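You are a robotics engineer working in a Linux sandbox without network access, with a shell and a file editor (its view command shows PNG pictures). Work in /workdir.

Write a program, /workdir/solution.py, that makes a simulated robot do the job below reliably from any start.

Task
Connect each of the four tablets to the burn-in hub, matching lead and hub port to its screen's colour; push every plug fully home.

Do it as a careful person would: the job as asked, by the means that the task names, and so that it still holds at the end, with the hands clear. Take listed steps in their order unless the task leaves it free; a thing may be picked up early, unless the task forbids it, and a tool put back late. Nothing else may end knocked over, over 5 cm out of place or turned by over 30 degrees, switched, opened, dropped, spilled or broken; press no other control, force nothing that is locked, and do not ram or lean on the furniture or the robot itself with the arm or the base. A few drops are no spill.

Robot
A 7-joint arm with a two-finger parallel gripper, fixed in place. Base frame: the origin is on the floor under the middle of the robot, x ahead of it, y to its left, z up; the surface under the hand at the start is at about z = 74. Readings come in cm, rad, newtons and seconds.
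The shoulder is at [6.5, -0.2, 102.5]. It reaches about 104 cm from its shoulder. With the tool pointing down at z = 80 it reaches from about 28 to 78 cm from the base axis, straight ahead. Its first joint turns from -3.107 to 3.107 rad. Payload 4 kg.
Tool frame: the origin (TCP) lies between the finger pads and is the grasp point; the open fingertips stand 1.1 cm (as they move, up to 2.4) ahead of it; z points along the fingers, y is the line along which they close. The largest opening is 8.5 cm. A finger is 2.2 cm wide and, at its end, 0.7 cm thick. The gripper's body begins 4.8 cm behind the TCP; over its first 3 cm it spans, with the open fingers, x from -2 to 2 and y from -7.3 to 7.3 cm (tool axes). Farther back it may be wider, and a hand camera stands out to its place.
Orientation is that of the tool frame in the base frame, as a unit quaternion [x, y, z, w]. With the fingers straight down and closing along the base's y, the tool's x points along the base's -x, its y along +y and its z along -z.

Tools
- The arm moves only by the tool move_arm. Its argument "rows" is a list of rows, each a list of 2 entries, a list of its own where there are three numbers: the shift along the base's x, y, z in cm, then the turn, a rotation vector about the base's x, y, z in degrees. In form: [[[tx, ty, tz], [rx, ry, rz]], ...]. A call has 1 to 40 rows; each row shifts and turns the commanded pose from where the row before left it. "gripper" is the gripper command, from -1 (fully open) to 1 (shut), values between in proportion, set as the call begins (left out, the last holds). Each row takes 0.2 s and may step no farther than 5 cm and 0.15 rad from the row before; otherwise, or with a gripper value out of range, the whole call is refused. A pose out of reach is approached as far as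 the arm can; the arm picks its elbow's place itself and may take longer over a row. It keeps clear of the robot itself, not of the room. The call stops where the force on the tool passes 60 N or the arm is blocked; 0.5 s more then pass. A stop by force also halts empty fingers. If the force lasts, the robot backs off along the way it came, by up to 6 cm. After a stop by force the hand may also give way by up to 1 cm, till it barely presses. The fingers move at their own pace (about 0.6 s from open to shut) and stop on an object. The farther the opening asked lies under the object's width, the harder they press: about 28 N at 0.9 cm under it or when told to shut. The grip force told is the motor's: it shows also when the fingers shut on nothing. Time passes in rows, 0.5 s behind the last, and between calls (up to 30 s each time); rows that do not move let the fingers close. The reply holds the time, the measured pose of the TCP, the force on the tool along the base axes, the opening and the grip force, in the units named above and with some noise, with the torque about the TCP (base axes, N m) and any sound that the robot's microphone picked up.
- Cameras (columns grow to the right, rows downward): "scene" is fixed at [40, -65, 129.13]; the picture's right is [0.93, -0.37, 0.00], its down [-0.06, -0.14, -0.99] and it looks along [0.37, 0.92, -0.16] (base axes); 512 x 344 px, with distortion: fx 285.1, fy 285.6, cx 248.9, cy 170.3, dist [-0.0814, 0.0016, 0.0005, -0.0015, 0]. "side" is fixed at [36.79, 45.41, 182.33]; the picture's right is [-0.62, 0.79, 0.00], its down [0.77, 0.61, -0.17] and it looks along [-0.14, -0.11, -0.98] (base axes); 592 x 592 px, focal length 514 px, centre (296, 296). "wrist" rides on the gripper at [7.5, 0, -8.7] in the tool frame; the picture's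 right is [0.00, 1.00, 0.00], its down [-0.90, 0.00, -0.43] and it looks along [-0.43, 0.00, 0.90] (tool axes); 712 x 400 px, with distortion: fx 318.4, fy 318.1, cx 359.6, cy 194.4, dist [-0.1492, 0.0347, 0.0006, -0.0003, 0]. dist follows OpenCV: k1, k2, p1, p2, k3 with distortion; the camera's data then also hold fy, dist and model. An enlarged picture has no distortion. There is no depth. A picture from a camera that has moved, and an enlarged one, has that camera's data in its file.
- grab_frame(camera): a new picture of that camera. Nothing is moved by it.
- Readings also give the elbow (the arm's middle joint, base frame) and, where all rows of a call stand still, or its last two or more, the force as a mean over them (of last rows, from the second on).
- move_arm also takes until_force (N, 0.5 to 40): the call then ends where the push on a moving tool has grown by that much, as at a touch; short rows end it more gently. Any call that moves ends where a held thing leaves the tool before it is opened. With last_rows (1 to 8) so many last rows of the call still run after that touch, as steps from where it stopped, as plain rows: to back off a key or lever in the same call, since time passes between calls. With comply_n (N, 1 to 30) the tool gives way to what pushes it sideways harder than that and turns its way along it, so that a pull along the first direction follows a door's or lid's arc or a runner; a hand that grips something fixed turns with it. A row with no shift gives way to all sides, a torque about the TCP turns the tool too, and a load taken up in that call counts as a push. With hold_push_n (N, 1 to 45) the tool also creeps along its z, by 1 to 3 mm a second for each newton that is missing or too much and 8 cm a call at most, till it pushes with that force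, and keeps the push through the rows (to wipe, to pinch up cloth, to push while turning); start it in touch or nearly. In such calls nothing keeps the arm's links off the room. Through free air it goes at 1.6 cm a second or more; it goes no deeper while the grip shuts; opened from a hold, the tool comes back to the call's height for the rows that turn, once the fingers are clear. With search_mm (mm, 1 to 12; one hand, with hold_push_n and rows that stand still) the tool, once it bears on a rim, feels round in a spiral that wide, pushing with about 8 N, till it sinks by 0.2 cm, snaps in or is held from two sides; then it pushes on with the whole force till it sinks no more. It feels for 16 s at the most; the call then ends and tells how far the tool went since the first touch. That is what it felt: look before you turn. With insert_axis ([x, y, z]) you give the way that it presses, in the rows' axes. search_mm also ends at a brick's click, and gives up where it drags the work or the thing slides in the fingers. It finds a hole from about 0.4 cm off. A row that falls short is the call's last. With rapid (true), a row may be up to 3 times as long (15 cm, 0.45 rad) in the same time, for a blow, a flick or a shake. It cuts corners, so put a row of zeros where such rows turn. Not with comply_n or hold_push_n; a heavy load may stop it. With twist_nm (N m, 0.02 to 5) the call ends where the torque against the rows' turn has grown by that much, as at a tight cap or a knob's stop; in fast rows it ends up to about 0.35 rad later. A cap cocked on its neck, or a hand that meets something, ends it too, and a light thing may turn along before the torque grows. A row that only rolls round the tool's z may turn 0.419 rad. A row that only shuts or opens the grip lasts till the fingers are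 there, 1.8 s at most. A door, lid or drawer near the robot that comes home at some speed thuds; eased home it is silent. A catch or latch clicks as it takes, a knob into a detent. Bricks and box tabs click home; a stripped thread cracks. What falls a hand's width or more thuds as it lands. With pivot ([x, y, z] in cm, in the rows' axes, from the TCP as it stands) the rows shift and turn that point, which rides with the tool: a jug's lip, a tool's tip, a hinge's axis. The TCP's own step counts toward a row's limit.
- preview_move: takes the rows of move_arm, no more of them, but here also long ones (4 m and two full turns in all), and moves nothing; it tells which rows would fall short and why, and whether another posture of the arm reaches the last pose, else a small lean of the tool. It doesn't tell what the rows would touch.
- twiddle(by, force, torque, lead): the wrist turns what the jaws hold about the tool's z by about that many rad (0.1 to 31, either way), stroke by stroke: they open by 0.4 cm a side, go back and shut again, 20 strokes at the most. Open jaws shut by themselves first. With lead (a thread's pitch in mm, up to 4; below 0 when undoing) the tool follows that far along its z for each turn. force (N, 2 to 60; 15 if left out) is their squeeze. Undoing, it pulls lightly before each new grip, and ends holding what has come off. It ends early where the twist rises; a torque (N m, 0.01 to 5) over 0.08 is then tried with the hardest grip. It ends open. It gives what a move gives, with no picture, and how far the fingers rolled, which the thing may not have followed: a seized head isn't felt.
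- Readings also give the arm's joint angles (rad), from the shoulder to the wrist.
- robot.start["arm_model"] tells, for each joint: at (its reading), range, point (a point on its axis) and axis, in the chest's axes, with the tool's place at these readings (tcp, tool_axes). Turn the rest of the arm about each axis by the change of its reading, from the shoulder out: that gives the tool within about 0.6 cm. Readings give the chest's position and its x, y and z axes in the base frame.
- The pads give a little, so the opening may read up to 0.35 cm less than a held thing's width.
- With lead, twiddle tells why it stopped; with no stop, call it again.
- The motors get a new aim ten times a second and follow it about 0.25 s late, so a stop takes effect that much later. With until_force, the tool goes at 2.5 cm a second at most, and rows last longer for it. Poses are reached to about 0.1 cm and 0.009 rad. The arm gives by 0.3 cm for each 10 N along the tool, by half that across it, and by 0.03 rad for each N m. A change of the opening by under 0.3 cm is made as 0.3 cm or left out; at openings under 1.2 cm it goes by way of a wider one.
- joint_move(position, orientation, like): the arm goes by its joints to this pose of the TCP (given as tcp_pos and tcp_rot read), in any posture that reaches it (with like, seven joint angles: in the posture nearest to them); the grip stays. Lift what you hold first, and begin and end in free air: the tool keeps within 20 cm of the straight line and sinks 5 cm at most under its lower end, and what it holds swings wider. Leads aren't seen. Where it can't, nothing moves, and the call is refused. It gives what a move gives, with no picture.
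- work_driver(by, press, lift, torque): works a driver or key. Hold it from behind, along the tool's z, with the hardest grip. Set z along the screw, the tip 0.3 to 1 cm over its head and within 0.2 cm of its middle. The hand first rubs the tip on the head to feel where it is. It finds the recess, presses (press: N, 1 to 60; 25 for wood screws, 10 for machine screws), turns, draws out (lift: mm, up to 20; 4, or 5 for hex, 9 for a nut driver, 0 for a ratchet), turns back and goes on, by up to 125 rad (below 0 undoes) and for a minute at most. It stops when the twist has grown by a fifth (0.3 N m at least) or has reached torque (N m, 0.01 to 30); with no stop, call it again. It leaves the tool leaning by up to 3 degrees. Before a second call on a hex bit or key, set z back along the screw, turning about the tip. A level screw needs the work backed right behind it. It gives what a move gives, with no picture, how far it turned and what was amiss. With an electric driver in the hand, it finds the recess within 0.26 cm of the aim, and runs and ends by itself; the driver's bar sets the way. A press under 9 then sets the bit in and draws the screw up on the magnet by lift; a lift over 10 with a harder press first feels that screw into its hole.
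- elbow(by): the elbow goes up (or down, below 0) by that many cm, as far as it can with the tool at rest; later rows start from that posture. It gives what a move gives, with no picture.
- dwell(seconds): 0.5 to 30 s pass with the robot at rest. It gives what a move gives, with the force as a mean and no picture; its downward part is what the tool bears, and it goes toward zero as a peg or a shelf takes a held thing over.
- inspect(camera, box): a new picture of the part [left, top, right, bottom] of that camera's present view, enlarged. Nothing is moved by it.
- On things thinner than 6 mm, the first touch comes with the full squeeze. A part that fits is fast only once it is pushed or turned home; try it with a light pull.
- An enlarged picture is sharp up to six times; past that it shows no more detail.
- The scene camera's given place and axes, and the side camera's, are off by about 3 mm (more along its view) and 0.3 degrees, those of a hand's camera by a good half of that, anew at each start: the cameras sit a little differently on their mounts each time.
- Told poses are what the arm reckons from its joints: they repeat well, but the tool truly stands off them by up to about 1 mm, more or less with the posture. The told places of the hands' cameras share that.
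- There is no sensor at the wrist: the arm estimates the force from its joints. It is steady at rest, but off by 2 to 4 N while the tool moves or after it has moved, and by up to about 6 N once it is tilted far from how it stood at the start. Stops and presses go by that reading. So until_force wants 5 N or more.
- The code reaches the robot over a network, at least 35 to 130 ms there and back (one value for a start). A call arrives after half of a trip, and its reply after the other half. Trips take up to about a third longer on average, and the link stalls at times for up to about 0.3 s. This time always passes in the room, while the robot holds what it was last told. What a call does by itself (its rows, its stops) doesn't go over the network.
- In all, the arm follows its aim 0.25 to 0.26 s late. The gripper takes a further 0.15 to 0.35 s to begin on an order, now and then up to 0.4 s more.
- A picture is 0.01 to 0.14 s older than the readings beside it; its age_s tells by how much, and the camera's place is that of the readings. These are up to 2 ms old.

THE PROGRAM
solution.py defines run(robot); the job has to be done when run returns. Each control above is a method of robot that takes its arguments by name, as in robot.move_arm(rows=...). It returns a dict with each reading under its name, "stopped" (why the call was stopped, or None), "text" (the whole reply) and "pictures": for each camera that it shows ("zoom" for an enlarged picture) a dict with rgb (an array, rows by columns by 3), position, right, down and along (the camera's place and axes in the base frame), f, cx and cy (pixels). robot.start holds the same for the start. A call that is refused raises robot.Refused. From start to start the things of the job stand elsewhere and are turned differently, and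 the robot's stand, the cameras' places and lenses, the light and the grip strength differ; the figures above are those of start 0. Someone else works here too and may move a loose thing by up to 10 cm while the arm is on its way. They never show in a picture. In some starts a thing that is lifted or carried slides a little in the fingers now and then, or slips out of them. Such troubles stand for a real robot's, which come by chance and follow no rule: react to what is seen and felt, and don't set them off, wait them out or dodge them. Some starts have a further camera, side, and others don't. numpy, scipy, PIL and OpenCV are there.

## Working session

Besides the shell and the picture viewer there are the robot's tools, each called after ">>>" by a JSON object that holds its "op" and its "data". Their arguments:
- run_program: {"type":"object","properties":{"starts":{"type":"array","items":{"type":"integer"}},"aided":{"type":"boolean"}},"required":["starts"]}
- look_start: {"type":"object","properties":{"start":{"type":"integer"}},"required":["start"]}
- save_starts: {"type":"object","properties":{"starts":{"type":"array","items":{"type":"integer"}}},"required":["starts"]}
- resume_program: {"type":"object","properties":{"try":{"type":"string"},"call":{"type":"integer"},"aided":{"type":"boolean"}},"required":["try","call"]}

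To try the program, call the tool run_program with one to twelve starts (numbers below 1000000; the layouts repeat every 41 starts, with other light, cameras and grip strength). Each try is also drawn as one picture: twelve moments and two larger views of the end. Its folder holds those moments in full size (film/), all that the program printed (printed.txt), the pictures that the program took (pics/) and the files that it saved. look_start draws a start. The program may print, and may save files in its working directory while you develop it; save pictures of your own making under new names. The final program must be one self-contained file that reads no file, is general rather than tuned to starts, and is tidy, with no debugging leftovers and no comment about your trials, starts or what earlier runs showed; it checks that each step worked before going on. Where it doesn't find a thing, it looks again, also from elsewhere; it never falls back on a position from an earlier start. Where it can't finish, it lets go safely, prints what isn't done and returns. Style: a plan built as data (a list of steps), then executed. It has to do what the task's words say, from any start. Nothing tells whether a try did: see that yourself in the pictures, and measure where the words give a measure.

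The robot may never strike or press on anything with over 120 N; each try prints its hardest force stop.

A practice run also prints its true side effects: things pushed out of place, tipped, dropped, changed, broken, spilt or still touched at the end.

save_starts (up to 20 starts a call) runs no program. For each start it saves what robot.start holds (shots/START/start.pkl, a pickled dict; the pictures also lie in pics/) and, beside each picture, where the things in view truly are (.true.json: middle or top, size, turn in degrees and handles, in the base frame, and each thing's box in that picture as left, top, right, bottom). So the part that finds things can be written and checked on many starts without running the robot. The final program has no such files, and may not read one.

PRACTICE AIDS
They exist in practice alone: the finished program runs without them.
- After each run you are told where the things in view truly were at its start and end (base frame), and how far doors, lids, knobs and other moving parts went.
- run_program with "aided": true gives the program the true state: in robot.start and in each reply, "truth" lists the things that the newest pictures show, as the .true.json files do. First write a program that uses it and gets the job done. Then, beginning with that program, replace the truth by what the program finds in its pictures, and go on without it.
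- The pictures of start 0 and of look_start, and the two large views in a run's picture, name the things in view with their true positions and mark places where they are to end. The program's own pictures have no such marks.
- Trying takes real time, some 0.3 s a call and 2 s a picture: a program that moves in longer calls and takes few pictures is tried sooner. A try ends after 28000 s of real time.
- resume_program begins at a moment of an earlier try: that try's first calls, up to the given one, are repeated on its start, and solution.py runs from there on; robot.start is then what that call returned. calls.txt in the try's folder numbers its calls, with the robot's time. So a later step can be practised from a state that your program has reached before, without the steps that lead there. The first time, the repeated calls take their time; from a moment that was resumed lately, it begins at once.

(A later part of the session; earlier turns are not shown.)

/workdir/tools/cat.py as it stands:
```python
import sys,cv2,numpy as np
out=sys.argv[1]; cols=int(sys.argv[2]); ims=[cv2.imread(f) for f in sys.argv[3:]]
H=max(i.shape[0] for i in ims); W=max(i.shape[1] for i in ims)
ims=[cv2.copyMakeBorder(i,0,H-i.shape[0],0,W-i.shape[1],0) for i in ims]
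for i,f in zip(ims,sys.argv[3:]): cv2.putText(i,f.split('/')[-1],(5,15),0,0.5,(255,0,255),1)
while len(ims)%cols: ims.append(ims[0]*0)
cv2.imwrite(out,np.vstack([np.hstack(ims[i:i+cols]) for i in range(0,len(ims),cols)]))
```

>>> {"op": "run_program", "data": {"starts": [1,2,3,4,6,8,13,16]}}

```text
start 1: the program ran to its end; ended at 574 s after 543 calls; force stops 0; side effects: none; picture: runs/011_start1/film.png
truly, at the start (base frame, cm): red lead middle [39.5, 27.8, 74.2]; wide red plug middle [55.0, 30.4, 74.4], turned -51.0 degrees; small red plug middle [45.1, 42.5, 74.4], turned -51.0 degrees; green lead middle [25.7, 46.3, 74.2]; wide green plug middle [41.3, 48.3, 74.4], turned -53.0 degrees; small green plug middle [31.9, 60.7, 74.4], turned -53.0 degrees; blue lead middle [63.2, 3.7, 74.2]; wide blue plug middle [64.3, 19.4, 74.4], turned -34.0 degrees; small blue plug middle [77.2, 10.7, 74.4], turned -34.0 degrees; yellow lead middle [42.8, 21.2, 74.3]; wide yellow plug middle [46.3, 36.4, 74.4], turned -41.0 degrees; small yellow plug middle [58.0, 26.0, 74.4], turned -41.0 degrees; burn-in hub middle [59.7, 49.9, 77.1], turned -45.0 degrees; blue screen tablet middle [76.2, 41.6, 77.1], turned -45.0 degrees
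truly, at the end (base frame, cm): red lead middle [36.2, 47.9, 74.8]; wide red plug middle [51.1, 48.8, 77.1], turned -44.0 degrees; small red plug middle [21.9, 65.6, 74.5], turned -15.0 degrees; green lead middle [39.8, 41.4, 75.1]; wide green plug middle [56.2, 43.8, 77.1], turned -45.0 degrees; small green plug middle [42.6, 57.4, 77.1], turned -45.0 degrees; blue lead middle [50.8, 30.3, 75.3]; wide blue plug middle [53.7, 46.3, 77.1], turned -45.0 degrees; small blue plug middle [67.3, 32.7, 77.1], turned -45.0 degrees; yellow lead middle [59.0, 28.6, 75.3]; wide yellow plug middle [58.7, 41.2, 77.1], turned -47.0 degrees; small yellow plug middle [78.6, 21.4, 77.1], turned -46.0 degrees; burn-in hub middle [59.8, 49.9, 77.1], turned -45.0 degrees
connect the small red plug the fingers did not close on the plug alone
connect the small red plug the plug would not go in
connect the small red plug the plug would not go in
7 seated

start 2: the program ran to its end; ended at 685 s after 704 calls; force stops 0; side effects: none; picture: runs/011_start2/film.png
truly, at the start (base frame, cm): red lead middle [34.2, 6.8, 74.2]; wide red plug middle [49.8, 4.9, 74.4], turned -68.0 degrees; small red plug middle [43.7, 19.3, 74.4], turned -67.0 degrees; green lead middle [32.9, 34.3, 74.2]; wide green plug middle [45.7, 25.1, 74.4], turned -96.0 degrees; small green plug middle [47.3, 40.6, 74.4], turned -96.0 degrees; blue lead middle [35.2, -15.8, 74.3]; wide blue plug middle [50.4, -11.5, 74.4], turned -104.0 degrees; small blue plug middle [46.7, -26.6, 74.4], turned -104.0 degrees; yellow lead middle [34.0, -3.3, 74.4]; wide yellow plug middle [49.0, 0.2, 74.5], turned -104.0 degrees; small yellow plug middle [45.2, -14.5, 74.4], turned -106.0 degrees
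truly, at the end (base frame, cm): red lead middle [43.6, 20.8, 75.2]; wide red plug middle [55.7, 8.4, 77.1], turned -90.0 degrees; small red plug middle [55.7, 36.5, 77.1], turned -90.0 degrees; green lead middle [43.4, 14.6, 75.5]; wide green plug middle [55.7, 1.2, 77.1], turned -91.0 degrees; small green plug middle [55.7, 20.5, 77.1], turned -91.0 degrees; blue lead middle [42.4, -4.8, 75.1]; wide blue plug middle [55.7, 4.8, 77.1], turned -90.0 degrees; small blue plug middle [55.7, -14.5, 77.1], turned -90.0 degrees; yellow lead middle [43.3, -16.2, 75.3]; wide yellow plug middle [55.7, -2.5, 77.1], turned -89.0 degrees; small yellow plug middle [55.7, -30.5, 77.1], turned -90.0 degrees; burn-in hub middle [62.6, 3.0, 77.1], turned -90.0 degrees
connect the small red plug the plug would not go in
connect the small yellow plug the plug would not go in
connect the small red plug the plug would not go in
8 seated

start 3: the program ran to its end; ended at 511 s after 492 calls; force stops 0; side effects: none; picture: runs/011_start3/film.png
truly, at the start (base frame, cm): red lead middle [15.8, 44.9, 74.2]; wide red plug middle [30.4, 41.6, 74.4], turned -78.0 degrees; small red plug middle [27.1, 56.8, 74.4], turned -78.0 degrees; green lead middle [-0.3, 56.5, 74.2]; wide green plug middle [15.2, 53.8, 74.4], turned -70.0 degrees; small green plug middle [9.9, 68.5, 74.4], turned -70.0 degrees; blue lead middle [37.4, 27.0, 74.4]; wide blue plug middle [49.4, 37.3, 74.4], turned -77.0 degrees; small blue plug middle [52.2, 21.9, 74.4], turned -79.0 degrees; yellow lead middle [36.6, 27.5, 74.2]; wide yellow plug middle [43.5, 42.4, 74.4], turned -57.0 degrees; small yellow plug middle [51.5, 29.0, 74.4], turned -57.0 degrees
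truly, at the end (base frame, cm): red lead middle [22.5, 53.1, 75.2]; wide red plug middle [40.5, 52.4, 77.1], turned -45.0 degrees; small red plug middle [20.6, 72.3, 77.1], turned -45.0 degrees; green lead middle [29.4, 44.6, 75.4]; wide green plug middle [45.6, 47.3, 77.1], turned -45.0 degrees; small green plug middle [32.0, 61.0, 77.1], turned -45.0 degrees; blue lead middle [39.1, 35.3, 75.2]; wide blue plug middle [43.0, 49.9, 77.1], turned -45.0 degrees; small blue plug middle [56.7, 36.2, 77.1], turned -45.0 degrees; yellow lead middle [49.0, 26.5, 75.1]; wide yellow plug middle [48.1, 44.8, 77.1], turned -45.0 degrees; small yellow plug middle [68.0, 25.0, 77.1], turned -46.0 degrees; burn-in hub middle [49.2, 53.4, 77.1], turned -45.0 degrees
connect the small blue plug the fingers did not close on the plug alone
8 seated

start 4: the program ran to its end; ended at 375 s after 375 calls; force stops 0; side effects: none; picture: runs/011_start4/film.png
truly, at the start (base frame, cm): red lead middle [32.4, 35.7, 74.3]; wide red plug middle [48.7, 36.7, 74.4], turned -60.0 degrees; small red plug middle [39.2, 49.2, 74.4], turned -56.0 degrees; green lead middle [24.2, 46.6, 74.2]; wide green plug middle [38.0, 54.3, 74.4], turned -36.0 degrees; small green plug middle [24.6, 62.3, 74.4], turned -30.0 degrees; blue lead middle [61.7, 6.9, 74.2]; wide blue plug middle [61.3, 22.6, 74.4], turned -28.0 degrees; small blue plug middle [75.0, 15.3, 74.4], turned -28.0 degrees; yellow lead middle [34.9, 34.9, 74.3]; wide yellow plug middle [45.4, 48.8, 74.4], turned -62.0 degrees; small yellow plug middle [48.7, 32.8, 74.4], turned -59.0 degrees; burn-in hub middle [56.2, 53.4, 77.1], turned -45.0 degrees; blue screen tablet middle [72.7, 45.1, 77.1], turned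 -45.0 degrees; yellow screen tablet middle [84.0, 33.8, 77.1], turned -45.0 degrees
truly, at the end (base frame, cm): red lead middle [33.8, 52.4, 75.2]; wide red plug middle [47.6, 52.4, 77.1], turned -44.0 degrees; small red plug middle [27.7, 72.3, 77.1], turned -44.0 degrees; green lead middle [34.8, 47.0, 75.2]; wide green plug middle [52.7, 47.3, 77.1], turned -46.0 degrees; small green plug middle [39.0, 61.0, 77.1], turned -45.0 degrees; blue lead middle [47.2, 34.0, 75.2]; wide blue plug middle [50.1, 49.9, 77.1], turned -45.0 degrees; small blue plug middle [63.8, 36.2, 77.1], turned -45.0 degrees; yellow lead middle [55.7, 33.7, 75.8]; wide yellow plug middle [55.2, 44.8, 77.1], turned -46.0 degrees; small yellow plug middle [75.1, 25.0, 77.1], turned -46.0 degrees; burn-in hub middle [56.2, 53.4, 77.1], turned -45.0 degrees
8 seated

start 6: the program ran to its end; ended at 746 s after 713 calls; force stops 0; side effects: none; picture: runs/011_start6/film.png
truly, at the start (base frame, cm): red lead middle [12.6, 46.4, 74.2]; wide red plug middle [28.3, 44.4, 74.4], turned -66.0 degrees; small red plug middle [22.1, 58.7, 74.4], turned -66.0 degrees; green lead middle [5.6, 48.8, 74.3]; wide green plug middle [21.5, 48.9, 74.4], turned -63.0 degrees; small green plug middle [13.5, 62.3, 74.4], turned -60.0 degrees; blue lead middle [35.4, 14.1, 74.2]; wide blue plug middle [40.1, 29.1, 74.4], turned -52.0 degrees; small blue plug middle [50.8, 17.6, 74.4], turned -49.0 degrees; yellow lead middle [28.4, 28.0, 74.3]; wide yellow plug middle [37.8, 42.3, 74.4], turned -61.0 degrees; small yellow plug middle [43.3, 25.5, 74.4], turned -59.0 degrees; burn-in hub middle [42.1, 53.4, 77.1], turned -45.0 degrees; blue screen tablet middle [58.5, 45.1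, 77.1], turned -45.0 degrees; green screen tablet middle [33.8, 69.9, 77.1], turned -45.0 degrees
truly, at the end (base frame, cm): red lead middle [13.8, 53.3, 75.2]; wide red plug middle [32.0, 51.2, 77.1], turned -47.0 degrees; small red plug middle [13.6, 72.3, 77.1], turned -45.0 degrees; green lead middle [21.3, 44.3, 75.2]; wide green plug middle [37.0, 46.1, 77.1], turned -47.0 degrees; small green plug middle [24.9, 61.0, 77.1], turned -45.0 degrees; blue lead middle [29.2, 35.4, 75.0]; wide blue plug middle [24.6, 52.8, 74.5], turned -36.0 degrees; small blue plug middle [49.6, 36.3, 77.1], turned -45.0 degrees; yellow lead middle [41.6, 25.6, 75.1]; wide yellow plug middle [39.6, 43.5, 77.1], turned -45.0 degrees; small yellow plug middle [60.9, 25.0, 77.1], turned -46.0 degrees; burn-in hub middle [40.7, 52.1, 77.1], turned -46.0 degrees
connect the wide blue plug the marks over the blue port could not be measured
connect the small green plug the plug would not go in
connect the small blue plug the fingers did not close on the plug alone
connect the wide blue plug the marks over the blue port could not be measured
connect the wide blue plug the marks over the blue port could not be measured
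7 seated

start 8: the program ran to its end; ended at 717 s after 714 calls; force stops 0; side effects: none; picture: runs/011_start8/film.png
truly, at the start (base frame, cm): red lead middle [32.9, 16.8, 74.3]; wide red plug middle [49.1, 15.3, 74.4], turned -55.0 degrees; small red plug middle [40.2, 28.1, 74.4], turned -55.0 degrees; green lead middle [27.9, 39.5, 74.1]; wide green plug middle [43.4, 37.0, 74.4], turned -69.0 degrees; small green plug middle [37.9, 51.6, 74.4], turned -69.0 degrees; blue lead middle [27.5, -11.6, 74.1]; wide blue plug middle [36.9, 1.0, 74.4], turned -67.0 degrees; small blue plug middle [43.1, -13.3, 74.4], turned -67.0 degrees; yellow lead middle [29.8, 20.0, 74.2]; wide yellow plug middle [45.5, 21.0, 74.4], turned -116.0 degrees; small yellow plug middle [38.6, 7.0, 74.4], turned -116.0 degrees; blue screen tablet middle [68.3, -4.5, 77.1], turned -90.0 degrees; yellow screen tablet middle [68.3, -20.5, 77.1], turned -90.0 degrees; burn-in hub middle [62.5, 13.0, 77.1], turned -90.0 degrees
truly, at the end (base frame, cm): red lead middle [43.8, 27.6, 74.8]; wide red plug middle [55.7, 18.4, 77.1], turned -89.0 degrees; small red plug middle [47.5, 48.9, 74.4], turned -69.0 degrees; green lead middle [42.4, 21.0, 75.3]; wide green plug middle [55.7, 11.2, 77.1], turned -90.0 degrees; small green plug middle [55.7, 30.5, 77.1], turned -90.0 degrees; blue lead middle [42.4, 6.1, 75.3]; wide blue plug middle [55.7, 14.8, 77.1], turned -90.0 degrees; small blue plug middle [55.7, -4.5, 77.1], turned -90.0 degrees; yellow lead middle [46.6, -1.7, 75.2]; wide yellow plug middle [55.7, 7.6, 77.1], turned -92.0 degrees; small yellow plug middle [55.7, -20.4, 77.1], turned -91.0 degrees; burn-in hub middle [62.6, 13.0, 77.1],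 turned -90.0 degrees
connect the small red plug the plug would not go in
connect the small blue plug the fingers did not close on the plug alone
connect the small red plug the plug would not go in
connect the small red plug the plug would not go in
7 seated

start 13: the program ran to its end; ended at 650 s after 669 calls; force stops 0; side effects: none; picture: runs/011_start13/film.png
truly, at the start (base frame, cm): red lead middle [39.2, 30.3, 74.2]; wide red plug middle [48.0, 17.3, 74.4], turned -115.0 degrees; small red plug middle [55.0, 31.3, 74.4], turned -116.0 degrees; green lead middle [30.1, 35.9, 73.7]; wide green plug middle [40.8, 24.4, 74.5], turned -111.0 degrees; small green plug middle [45.3, 38.7, 74.4], turned -109.0 degrees; blue lead middle [39.4, -20.4, 74.2]; wide blue plug middle [53.4, -13.3, 74.4], turned -93.0 degrees; small blue plug middle [52.6, -28.9, 74.4], turned -93.0 degrees; yellow lead middle [40.1, 9.7, 74.2]; wide yellow plug middle [56.2, 14.7, 74.4], turned -111.0 degrees; small yellow plug middle [50.7, 0.0, 74.4], turned -111.0 degrees; green screen tablet middle [73.3, 30.5, 77.1], turned -90.0 degrees; burn-in hub middle [67.5, 13.0, 77.1], turned -90.0 degrees; red screen tablet middle [73.3, 46.5, 77.1], turned -90.0 degrees
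truly, at the end (base frame, cm): red lead middle [45.4, 31.9, 74.7]; wide red plug middle [60.7, 18.4, 77.1], turned -90.0 degrees; small red plug middle [54.8, 46.0, 74.4], turned -86.0 degrees; green lead middle [47.4, 20.6, 75.3]; wide green plug middle [60.7, 11.2, 77.1], turned -90.0 degrees; small green plug middle [60.7, 30.5, 77.1], turned -89.0 degrees; blue lead middle [48.0, 2.9, 75.5]; wide blue plug middle [60.7, 14.8, 77.1], turned -90.0 degrees; small blue plug middle [60.7, -4.5, 77.1], turned -90.0 degrees; yellow lead middle [48.6, -5.9, 75.2]; wide yellow plug middle [60.7, 7.6, 77.1], turned -90.0 degrees; small yellow plug middle [60.7, -20.5, 77.1], turned -91.0 degrees; burn-in hub middle [67.5, 13.0, 77.1], turned -90.0 degrees
connect the small red plug the plug would not go in
connect the small red plug the plug would not go in
connect the small red plug the plug would not go in
7 seated

start 16: the program ran to its end; ended at 664 s after 655 calls; force stops 0; side effects: none; picture: runs/011_start16/film.png
truly, at the start (base frame, cm): red lead middle [16.7, 41.4, 74.2]; wide red plug middle [31.7, 46.1, 74.4], turned -43.0 degrees; small red plug middle [20.3, 56.7, 74.4], turned -43.0 degrees; green lead middle [-5.4, 58.9, 74.2]; wide green plug middle [9.4, 53.3, 74.4], turned -81.0 degrees; small green plug middle [6.9, 68.7, 74.4], turned -81.0 degrees; blue lead middle [35.0, 22.5, 74.2]; wide blue plug middle [41.6, 36.8, 74.4], turned -55.0 degrees; small blue plug middle [50.7, 24.1, 74.4], turned -55.0 degrees; yellow lead middle [17.1, 30.9, 74.2]; wide yellow plug middle [20.9, 46.2, 74.4], turned -44.0 degrees; small yellow plug middle [32.1, 35.4, 74.4], turned -44.0 degrees; burn-in hub middle [42.1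, 53.4, 77.1], turned -45.0 degrees; green screen tablet middle [33.8, 69.9, 77.1], turned -45.0 degrees; blue screen tablet middle [58.5, 45.1, 77.1], turned -45.0 degrees
truly, at the end (base frame, cm): red lead middle [13.4, 51.0, 74.6]; wide red plug middle [33.4, 52.4, 77.1], turned -45.0 degrees; small red plug middle [12.3, 65.1, 74.4], turned -53.0 degrees; green lead middle [22.3, 44.6, 75.3]; wide green plug middle [38.5, 47.3, 77.1], turned -45.0 degrees; small green plug middle [24.9, 60.9, 77.1], turned -45.0 degrees; blue lead middle [36.5, 31.9, 75.1]; wide blue plug middle [36.0, 49.8, 77.1], turned -44.0 degrees; small blue plug middle [49.7, 36.2, 77.0], turned -45.0 degrees; yellow lead middle [41.5, 27.0, 75.4]; wide yellow plug middle [41.1, 44.7, 77.1], turned -44.0 degrees; small yellow plug middle [60.9, 24.9, 77.1], turned -46.0 degrees; burn-in hub middle [42.1, 53.4, 77.1], turned -45.0 degrees
connect the small red plug the plug would not go in
connect the small red plug the plug would not go in
connect the small red plug the plug would not go in
7 seated
```

```bash
cd /workdir; awk '/== connect the small red plug 1/,/TROUBLE/' runs/011_start13/log.txt | grep -v match | cut -c1-170 | head -60; for s in 1 2 8 16; do echo $s;  awk '/== connect the small red plug/,/TROUBLE/' runs/011_start$s/log.txt | grep -E "held|port|plug " | cut -c1-170 | head -5; done
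```

```text
[174   173] == connect the small red plug 1
[186   185] plug [54.767 31.402 74.464] out 6.7 left 18.5 head -27 edge False pitch 0.1 direct True covered False 2.5
[189   191]   grip gap 1.24 [0.04  0.013 0.017] [-0.9 -1.6  0.4]
[193   196]   held red small [ 0.015 -0.04   0.019] tip [ 0.015 -0.042  0.007] [ 0.209  1.008 -0.146] 1.0
[194   196]   port red small [0.607 0.203 0.001] -0.25 1.0 0.023
[196   198]   push -0.63 -0.567 [-0.701  0.298 -0.1  ] [-0.019  0.007] 
[197   199]   push -0.43 -0.452 [-2.699 -0.607  1.1  ] [0.022 0.002] 
[198   200]   push -0.23 -0.326 [-4.2  -0.11 -0.2 ] [0.022 0.007] 
[199   201]   push -0.03 -0.271 [-5.999 -0.315  0.8  ] [ 0.042 -0.008] 
[200   202]   push 0.17 -0.235 [-9.097 -1.422  1.8  ] [ 0.062 -0.003] 
[201   202]   push 0.37 -0.164 [-11.396  -1.828   3.2  ] [ 0.013 -0.012] 
[205   206]   held red small [-0.045 -0.012 -0.006] tip [-0.045 -0.012 -0.003] [ 0.021 -0.292  0.038] 1.0
[206   206]   port red small [0.529 0.137 0.011] -0.22 0.83 0.023
[208   208]   push -0.67 -0.612 [-0.999 -0.702 -0.8  ] [-0.01   0.014] 
[209   209]   push -0.47 -0.521 [-1.196 -1.802  0.3  ] [ 0.041 -0.025] 
[210   210]   push -0.27 -0.311 [-2.598 -1.205  1.1  ] [ 0.046 -0.015] 
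[211   210]   push -0.07 -0.27 [-4.697 -1.409  1.6  ] [ 0.051 -0.015] 
[212   211]   push 0.13 -0.235 [-6.198 -1.012  1.9  ] [ 0.03 -0.02] 
[213   212]   push 0.33 -0.214 [-9.395 -2.519  2.3  ] [ 0.026 -0.019] 
[217   215]   held red small [ 0.026  0.038 -0.006] tip [ 0.026  0.039 -0.008] [0.195 0.178 0.102] 1.0
[218   215]   port red small [ 0.607  0.152 -0.   ] -0.26 0.89 0.024
[220   218]   push -0.59 -0.611 [-0.801  0.198  3.4  ] [0.019 0.103] 
[221   218]   push -0.39 -0.471 [-1.301  0.297  3.2  ] [0.029 0.103] 
[222   219]   push -0.19 -0.365 [-3.4   -0.009  4.2  ] [0.04  0.098] 
[223   220]   push 0.01 -0.26 [-5.797 -1.115  5.   ] [0.075 0.103] 
[224   221]   push 0.21 -0.254 [-8.294 -2.222  6.6  ] [0.08  0.098] 
[228   224]   held red small [-0.007 -0.021  0.017] tip [-0.007 -0.02   0.023] [-0.514 -0.507  0.07 ] 1.0
[229   224]   port red small [0.535 0.137 0.008] -0.19 0.83 0.023
[231   227]   push -0.51 -0.493 [ 0.899  0.401 -0.3  ] [-0.014  0.028] 
[232   228]   push -0.31 -0.428 [-2.    -0.203  0.3  ] [0.08  0.013] 
[233   228]   push -0.11 -0.296 [-2.602  0.996 -1.5  ] [-0.029 -0.126] 
[234   229]   push 0.09 -0.221 [-4.7    0.093 -0.9  ] [-0.004 -0.121] 
[235   230]   push 0.29 -0.19 [-5.7   -0.109 -2.   ] [ 0.031 -0.141] 
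[239   233]   held red small [ 0.025  0.018 -0.02 ] tip [ 0.025  0.019 -0.035] [0.273 1.227 0.067] 1.0
[240   233]   port red small [ 0.563  0.162 -0.001] -0.25 0.85 0.024
[242   236]   push -0.49 -0.584 [-1.201  0.397  1.   ] [0.045 0.017] 
[243   237]   push -0.29 -0.424 [-3.2    0.092  0.8  ] [ 0.04  -0.003] 
[244   237]   push -0.09 -0.323 [-5.6   -0.114  0.1  ] [0.02  0.008] 
[245   238]   push 0.11 -0.312 [-8.696 -1.422  1.6  ] [ 0.011 -0.002] 
[246   239]   push 0.31 -0.286 [-11.993  -2.63    2.7  ] [-0.024  0.013] 
[250   242]   held red small [-0.047 -0.008 -0.022] tip [-0.047 -0.008 -0.021] [-0.082 -0.056 -0.063] 1.0
[251   242]   port red small [0.631 0.14  0.033] -0.25 1.0 0.023
[253   245]   push -0.63 -0.645 [ 1.494  2.504 -2.1  ] [ 0.011 -0.062] 
[254   246]   push -0.43 -0.504 [-0.004  1.6    0.5  ] [-0.048  0.048] 
[255   246]   push -0.23 -0.374 [-1.803  1.095  0.3  ] [ 0.066 -0.062] 
[256   247]   push -0.03 -0.359 [-4.002  0.89   0.4  ] [ 0.068 -0.067] 
[257   248]   push 0.17 -0.298 [-6.501  0.283  1.2  ] [ 0.113 -0.066] 
[259   250] TROUBLE the plug would not go in
1
[ 78    89] == connect the small red plug 1
[ 88    97] plug [44.749 42.43  74.527] out 9.9 left 5.4 head -18 edge False pitch 0.1 direct True covered False None
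[ 91   104]     stopped: stopped in row 4: the held thing left the tool; the commanded pose is now the measured one
[ 92   105] TROUBLE the fingers did not close on the plug alone
[356   391] == connect the small red plug 2
2
[157   164] == connect the small red plug 1
[167   172] plug [43.476 19.265 74.45 ] out 12.9 left 16.4 head 19 edge False pitch -0.0 direct True covered False 2.5
[174   183]   held red small [-0.053  0.012  0.005] tip [-0.054  0.012 -0.002] [0.031 0.624 0.004] 1.0
[175   183]   port red small [0.683 0.148 0.044] -0.23 0.85 0.023
[186   194]   held red small [ 0.017 -0.01   0.002] tip [ 0.017 -0.01   0.   ] [0.281 0.136 0.058] 1.0
8
[164   167] == connect the small red plug 1
[176   179] plug [39.714 27.919 74.471] out 16.8 left 14.9 head 71 edge False pitch -0.0 direct True covered False 2.4
[183   191]   held red small [-0.086  0.024  0.016] tip [-0.087  0.023  0.025] [ 0.267 -0.847 -0.08 ] 1.0
[184   191]   port red small [ 0.371 -0.043  0.023] 0.19 0.83 0.022
[195   201]   held red small [ 0.037  0.029 -0.015] tip [ 0.037  0.029 -0.017] [ 0.161  0.149 -0.052] 1.0
16
[189   198] == connect the small red plug 1
[201   210] plug [20.105 56.471 74.472] out 7.3 left 17.7 head 1 edge False pitch 0.1 direct True covered False 2.4
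[208   221]   held red small [-0.041  0.026  0.023] tip [-0.041  0.028  0.016] [0.07  0.599 0.153] 1.0
[209   221]   port red small [0.499 0.205 0.076] -0.17 0.99 0.023
[219   231]   held red small [-0.017 -0.006 -0.036] tip [-0.017 -0.006 -0.045] [-0.101  0.814  0.026] 1.0
```

```bash
cd /workdir && grep -vE "match|push" runs/011_start6/log.txt | cut -c1-170 | sed -n 1,75p
```

```text
[  4     9] screens 0 50 ['red', 'yellow', 'green', 'blue'] ['red', 'yellow', 'green', 'blue'] [ 1.009  0.026  0.084  1.721 -0.023  0.845  0.038]
[  4     9] rough [38.291 48.861 77.1  ] 45.00000000000001 {'red': 33.3, 'yellow': -33.3, 'green': 17.39, 'blue': -17.39}
[ 10    17]   port red wide [-0.073  0.187 -0.509] 0.03 1.0 0.057
[ 12    21]   port red wide [-0.058 -0.036 -0.435] -0.01 0.89 0.055
[ 14    24]   port red wide [ 0.128 -0.035 -0.41 ] 0.07 1.0 0.054
[ 14    24] camera [ 0.107 -0.105] [ 0.007 -0.007  0.059 -0.014  0.    -0.017  0.007  0.006 -0.042]
[ 23    36]     stopped: stopped in row 14: the force on the tool changed by as much as was asked; the commanded pose now lies on the row's line, as far along as the tool
[ 24    37] touch 0.49966774490061994
[ 39    40] plan [('yellow', 'wide', 8), ('red', 'wide', 11), ('green', 'wide', 17), ('red', 'small', 19), ('blue', 'wide', 21), ('yellow', 'small', 25), ('green', 'small
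[ 39    40] == connect the wide yellow plug 1
[ 50    56] plug [37.372 41.999 74.413] out 5.3 left -4.7 head -16 edge False pitch -0.0 direct True covered False 2.8
[ 53    62]   grip gap 1.6 [0.008 0.022 0.052] [ 0.4  1.5 -1.1]
[ 57    67]   held yellow wide [0.03  0.048 0.06 ] tip [0.03  0.046 0.066] [-0.221 -0.345 -0.084] 1.0
[ 58    67]   port yellow wide [-0.041  0.065 -0.011] -0.04 0.95 0.021
[ 70    78]     heard : snap
[ 76    85]   port yellow wide [ 0.001  0.038 -0.025] 0.15 1.0 0.033
[ 77    85] CHECK yellow wide [0.013 0.014 0.065] -0.14 0.99
[ 77    85] == connect the wide red plug 1
[ 88    95] plug [27.944 44.133 74.587] out 10.5 left 3.5 head -21 edge False pitch -0.0 direct True covered False 2.8
[ 91   102]   grip gap 1.6 [-0.06   0.013  0.022] [-1.5 -0.9 -1.1]
[ 95   106]   held red wide [-0.034  0.044  0.029] tip [-0.034  0.043  0.034] [-0.196 -0.311 -0.116] 1.0
[ 96   106]   port red wide [-0.013  0.045  0.054] 0.05 0.81 0.028
[108   118]     heard : snap
[114   125]   port red wide [0.038 0.044 0.108] -0.05 0.97 0.033
[115   125] CHECK red wide [ 0.028  0.009 -0.012] -0.01 0.99
[115   125] == connect the wide green plug 1
[128   138] plug [21.227 48.694 74.618] out 12.0 left 11.5 head -18 edge False pitch -0.0 direct True covered False 2.8
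[131   144]   grip gap 1.6 [ 0.059 -0.013  0.022] [-0.3 -1.  -0.2]
[135   150]   held green wide [-0.055  0.067  0.043] tip [-0.055  0.068  0.052] [-0.123 -0.54   0.039] 1.0
[136   150]   port green wide [-0.002  0.052  0.012] 0.01 0.96 0.019
[148   161]     heard : snap
[154   168]   port green wide [ 0.026  0.021 -0.015] 0.01 1.0 0.03
[155   168] CHECK green wide [0.015 0.018 0.098] -0.07 0.96
[155   168] == connect the small red plug 1
[165   177] plug [21.945 58.661 74.445] out 4.5 left 18.0 head -26 edge False pitch 0.1 direct True covered False 2.5
[168   183]   grip gap 1.25 [-0.091  0.067  0.024] [-0.2  1.7 -1.3]
[172   188]   held red small [ 0.015  0.05  -0.048] tip [ 0.015  0.05  -0.021] [-0.517 -2.317 -0.058] 1.0
[173   188]   port red small [0.494 0.249 0.069] -0.11 1.0 0.024
[184   199]   held red small [-0.     0.002  0.004] tip [-0.     0.004  0.002] [0.023 0.224 0.103] 1.0
[185   199]   port red small [0.471 0.19  0.084] 0.04 0.82 0.024
[196   211]   held red small [-0.01   0.02  -0.012] tip [-0.01   0.022 -0.017] [0.143 0.455 0.145] 1.0
[197   211]   port red small [0.458 0.193 0.054] -0.08 0.82 0.024
[205   219]     heard : snap
[211   226]   port red small [0.569 0.188 0.092] -0.02 1.0 0.04
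[212   226] CHECK red small [-0.465  0.028  0.002] 0.09 1.0
[212   226] == connect the wide blue plug 1
[223   236] plug [39.756 28.739 74.533] out 13.0 left -15.7 head -7 edge False pitch -0.0 direct True covered False 2.8
[226   243]   grip gap 1.6 [ 0.009 -0.02   0.072] [ 0.3 -1.2 -0.2]
[230   248]   held blue wide [0.01  0.085 0.227] tip [-0.003  0.085  0.074] [0.023 9.698 0.05 ] 1.0
[231   248]   port blue wide [0.019 0.066 0.05 ] -0.05 0.89 0.022
[258   275]   held blue wide [-0.165  0.003  0.169] tip [-0.167  0.004  0.234] [ 0.244 -4.123  0.044] 1.0
[259   275]   port blue wide [-0.13  -0.004  0.041] 0.5 0.99 0.019
[285   300]   held blue wide [ 0.048 -0.017  0.02 ] tip [ 0.048 -0.02   0.042] [-0.065 -1.413 -0.207] 1.0
[286   300]   port blue wide [0.005 0.047 0.055] 0.06 0.93 0.02
[313   326]   held blue wide [-0.042  0.007  0.021] tip [-0.043  0.013  0.055] [ 0.132 -2.148  0.361] 1.0
[314   326]   port blue wide [0.022 0.079 0.049] -0.01 0.9 0.021
[341   352]   held blue wide [-0.229  0.     0.056] tip [-0.229 -0.004  0.062] [-0.027 -0.357 -0.274] 1.0
[342   352]   port blue wide [0. 0. 0.] 0.0 0.0 0.9
[342   352] TROUBLE the marks over the blue port could not be measured
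[342   352] LAY 7.7 11.9 0.15000000000000568
[348   362] == connect the small yellow plug 1
[359   371] plug [44.087 25.718 74.426] out 12.1 left -20.9 head -31 edge False pitch -0.0 direct True covered False 2.4
[362   377]   grip gap 1.25 [ 0.035 -0.017  0.032] [1.6 0.7 0.5]
[366   382]   held yellow small [-0.008  0.063  0.031] tip [-0.008  0.061  0.015] [ 0.092  1.349 -0.141] 1.0
[367   382]   port yellow small [ 0.446 -0.147  0.061] -0.03 0.72 0.027
[377   392]   held yellow small [ 0.005 -0.01  -0.046] tip [ 0.005 -0.008 -0.058] [-0.072  1.074  0.147] 1.0
[378   392]   port yellow small [ 0.373 -0.104  0.048] -0.07 0.74 0.027
[390   404]   held yellow small [-0.002 -0.007 -0.029] tip [-0.002 -0.007 -0.029] [ 0.233  0.002 -0.022] 1.0
[391   404]   port yellow small [ 0.388 -0.107  0.048] -0.05 0.73 0.027
[399   412]     heard : snap
[405   419]   port yellow small [ 0.514 -0.126  0.077] -0.01 1.0 0.039
[406   419] CHECK yellow small [-0.466 -0.003 -0.015] 0.02 1.0
[406   419] == connect the small green plug 1
[417   429] plug [13.621 61.917 74.575] out 8.1 left 26.2 head 15 edge False pitch -0.0 direct True covered False 2.4
[420   435]   grip gap 1.25 [0.014 0.079 0.062] [ 0.5  0.2 -0.1]
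```

```bash
cd /workdir && awk '/== connect the wide blue plug 1/,/TROUBLE/' runs/011_start6/log.txt | grep -v match | cut -c1-150 | sed -n '1,34p;75,110p'; ls runs/011_start6/pics | grep -E "^(230|231|258|259|341|342)"; python tools/cat.py tmp/a.png 2 runs/011_start6/pics/{230_zoom,231_wrist,258_zoom,259_wrist,341_zoom,342_wrist}.png
```

```text
[212   226] == connect the wide blue plug 1
[223   236] plug [39.756 28.739 74.533] out 13.0 left -15.7 head -7 edge False pitch -0.0 direct True covered False 2.8
[226   243]   grip gap 1.6 [ 0.009 -0.02   0.072] [ 0.3 -1.2 -0.2]
[230   248]   held blue wide [0.01  0.085 0.227] tip [-0.003  0.085  0.074] [0.023 9.698 0.05 ] 1.0
[231   248]   port blue wide [0.019 0.066 0.05 ] -0.05 0.89 0.022
[233   251]   push -0.63 -0.615 [-0.141 -0.    -0.2  ] [0.001 0.022] 
[234   252]   push -0.43 -0.417 [-0.636 -0.213 -0.5  ] [ 0.044 -0.008] 
[235   253]   push -0.23 -0.233 [-0.354  0.353 -0.2  ] [-0.027 -0.008] 
[236   254]   push -0.03 0.0 [0.282 0.707 0.2  ] [ 0.009 -0.048] 
[237   255]   push 0.17 0.146 [-0.425  0.424  0.4  ] [-0.053 -0.083] 
[238   256]   push 0.37 0.26 [-2.475 -0.214 -0.1  ] [-0.023 -0.093] 
[239   256]   push 0.57 0.258 [-5.586  0.066  2.2  ] [-0.014 -0.096] 
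[240   257]   push 0.77 0.281 [-9.333 -0.856  3.4  ] [-0.019 -0.085] 
[241   258]   push 0.97 0.282 [-13.151  -1.567   5.1  ] [-0.009 -0.086] 
[242   259]   push 1.17 0.292 [-16.404  -1.004   6.5  ] [-0.011 -0.083] 
[243   260]   push 1.37 0.287 [-19.444  -1.501   7.8  ] [-0.016 -0.093] 
[244   260]   push 1.57 0.291 [-23.121  -1.08    9.   ] [-0.008 -0.068] 
[245   261]   push 1.77 0.297 [-26.656  -1.79   10.   ] [-0.008 -0.07 ] 
[246   262]   push 1.97 0.327 [-27.364  -1.791  10.   ] [-0.007 -0.14 ] 
[247   263]   push 2.17 0.363 [-28.637  -0.661   9.5  ] [ 0.025 -0.21 ] 
[248   264]   push 2.37 0.365 [-28.92   -0.237  10.3  ] [ 0.02 -0.24] 
[249   265]   push 2.57 0.374 [-28.779  -0.095  10.3  ] [ 0.018 -0.257] 
[250   265]   push 2.77 0.39 [-29.77    1.035  10.5  ] [ 0.02  -0.287] 
[251   266]   push 2.97 0.396 [-29.558   1.106  10.8  ] [ 0.019 -0.299] 
[252   267]   push 3.17 0.398 [-29.7     1.248  10.7  ] [ 0.016 -0.328] 
[253   268]   push 3.37 0.409 [-30.125   2.52   10.8  ] [ 0.01  -0.353] 
[254   269]   push 3.57 0.415 [-29.983   2.237  10.8  ] [ 0.009 -0.375] 
[258   275]   held blue wide [-0.165  0.003  0.169] tip [-0.167  0.004  0.234] [ 0.244 -4.123  0.044] 1.0
[259   275]   port blue wide [-0.13  -0.004  0.041] 0.5 0.99 0.019
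[261   277]   push -0.49 -0.533 [-0.279  0.427  0.1  ] [-0.083 -0.026] 
[262   278]   push -0.29 -0.348 [-0.135  0.708 -0.4  ] [0.071 0.094] 
[263   279]   push -0.09 -0.129 [-0.277  0.71  -0.3  ] [ 0.001 -0.046] 
[264   280]   push 0.11 0.059 [ 0.773 -0.502 -5.8  ] [-0.021 -0.09 ] 
[265   281]   push 0.31 0.2 [-1.413  0.154 -2.9  ] [ 0.014 -0.114] 
[313   326]   held blue wide [-0.042  0.007  0.021] tip [-0.043  0.013  0.055] [ 0.132 -2.148  0.361] 1.0
[314   326]   port blue wide [0.022 0.079 0.049] -0.01 0.9 0.021
[316   329]   push -0.56 -0.545 [-0.141  0.424 -0.2  ] [-0.018 -0.007] 
[317   330]   push -0.36 -0.411 [-0.212  0.212 -0.9  ] [ 0.003 -0.017] 
[318   330]   push -0.16 -0.114 [-0.     0.849 -0.5  ] [-0.082  0.003] 
[319   331]   push 0.04 0.063 [-0.212  0.919 -0.1  ] [0.053 0.013] 
[320   332]   push 0.24 0.124 [-2.263  0.848 -0.4  ] [-0.01  -0.012] 
[321   333]   push 0.44 0.303 [-2.97   0.565 -1.9  ] [ 0.036 -0.248] 
[322   334]   push 0.64 0.316 [-4.667 -0.142 -3.1  ] [ 0.034 -0.241] 
[323   334]   push 0.84 0.337 [-8.203  0.565 -2.   ] [ 0.034 -0.242] 
[324   335]   push 1.04 0.341 [-13.152  -0.567   1.2  ] [ 0.042 -0.236] 
[325   336]   push 1.24 0.337 [-16.617  -0.214   2.7  ] [ 0.04  -0.242] 
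[326   337]   push 1.44 0.331 [-19.587  -0.921   3.9  ] [ 0.035 -0.23 ] 
[327   338]   push 1.64 0.338 [-22.839  -1.77    4.8  ] [ 0.035 -0.231] 
[328   339]   push 1.84 0.335 [-25.173  -1.276   5.9  ] [ 0.036 -0.235] 
[329   339]   push 2.04 0.338 [-28.284  -1.983   6.9  ] [ 0.037 -0.24 ] 
[330   340]   push 2.24 0.343 [-28.284  -2.125   6.9  ] [ 0.033 -0.233] 
[331   341]   push 2.44 0.346 [-28.496  -0.781   6.8  ] [ 0.04  -0.238] 
[332   342]   push 2.64 0.355 [-28.708  -0.993   6.4  ] [ 0.016 -0.225] 
[333   343]   push 2.84 0.361 [-28.991   0.138   8.   ] [ 0.016 -0.225] 
[334   344]   push 3.04 0.364 [-29.204   0.209   8.1  ] [ 0.016 -0.23 ] 
[335   344]   push 3.24 0.367 [-29.84   -0.145   7.9  ] [ 0.014 -0.224] 
[336   345]   push 3.44 0.366 [-29.769   1.057   8.2  ] [ 0.016 -0.233] 
[337   346]   push 3.64 0.342 [-29.84    0.845   7.8  ] [ 0.044 -0.228] 
[341   352]   held blue wide [-0.229  0.     0.056] tip [-0.229 -0.004  0.062] [-0.027 -0.357 -0.274] 1.0
[342   352]   port blue wide [0. 0. 0.] 0.0 0.0 0.9
[342   352] TROUBLE the marks over the blue port could not be measured[ WARN:0@0.009] global loadsave.cpp:275 findDecoder imread_('runs/011_start6/pics/230_zoom.png'): can't open/read file: check file path/integrity
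[ WARN:0@0.009] global loadsave.cpp:275 findDecoder imread_('runs/011_start6/pics/231_wrist.png'): can't open/read file: check file path/integrity
[ WARN:0@0.009] global loadsave.cpp:275 findDecoder imread_('runs/011_start6/pics/258_zoom.png'): can't open/read file: check file path/integrity
[ WARN:0@0.009] global loadsave.cpp:275 findDecoder imread_('runs/011_start6/pics/259_wrist.png'): can't open/read file: check file path/integrity
[ WARN:0@0.009] global loadsave.cpp:275 findDecoder imread_('runs/011_start6/pics/341_zoom.png'): can't open/read file: check file path/integrity
[ WARN:0@0.009] global loadsave.cpp:275 findDecoder imread_('runs/011_start6/pics/342_wrist.png'): can't open/read file: check file path/integrity
Traceback (most recent call last):
  File "/workdir/tools/cat.py", line 3, in <module>
    H=max(i.shape[0] for i in ims); W=max(i.shape[1] for i in ims)
  File "/workdir/tools/cat.py", line 3, in <genexpr>
    H=max(i.shape[0] for i in ims); W=max(i.shape[1] for i in ims)
          ^^^^^^^
AttributeError: 'NoneType' object has no attribute 'shape'
```

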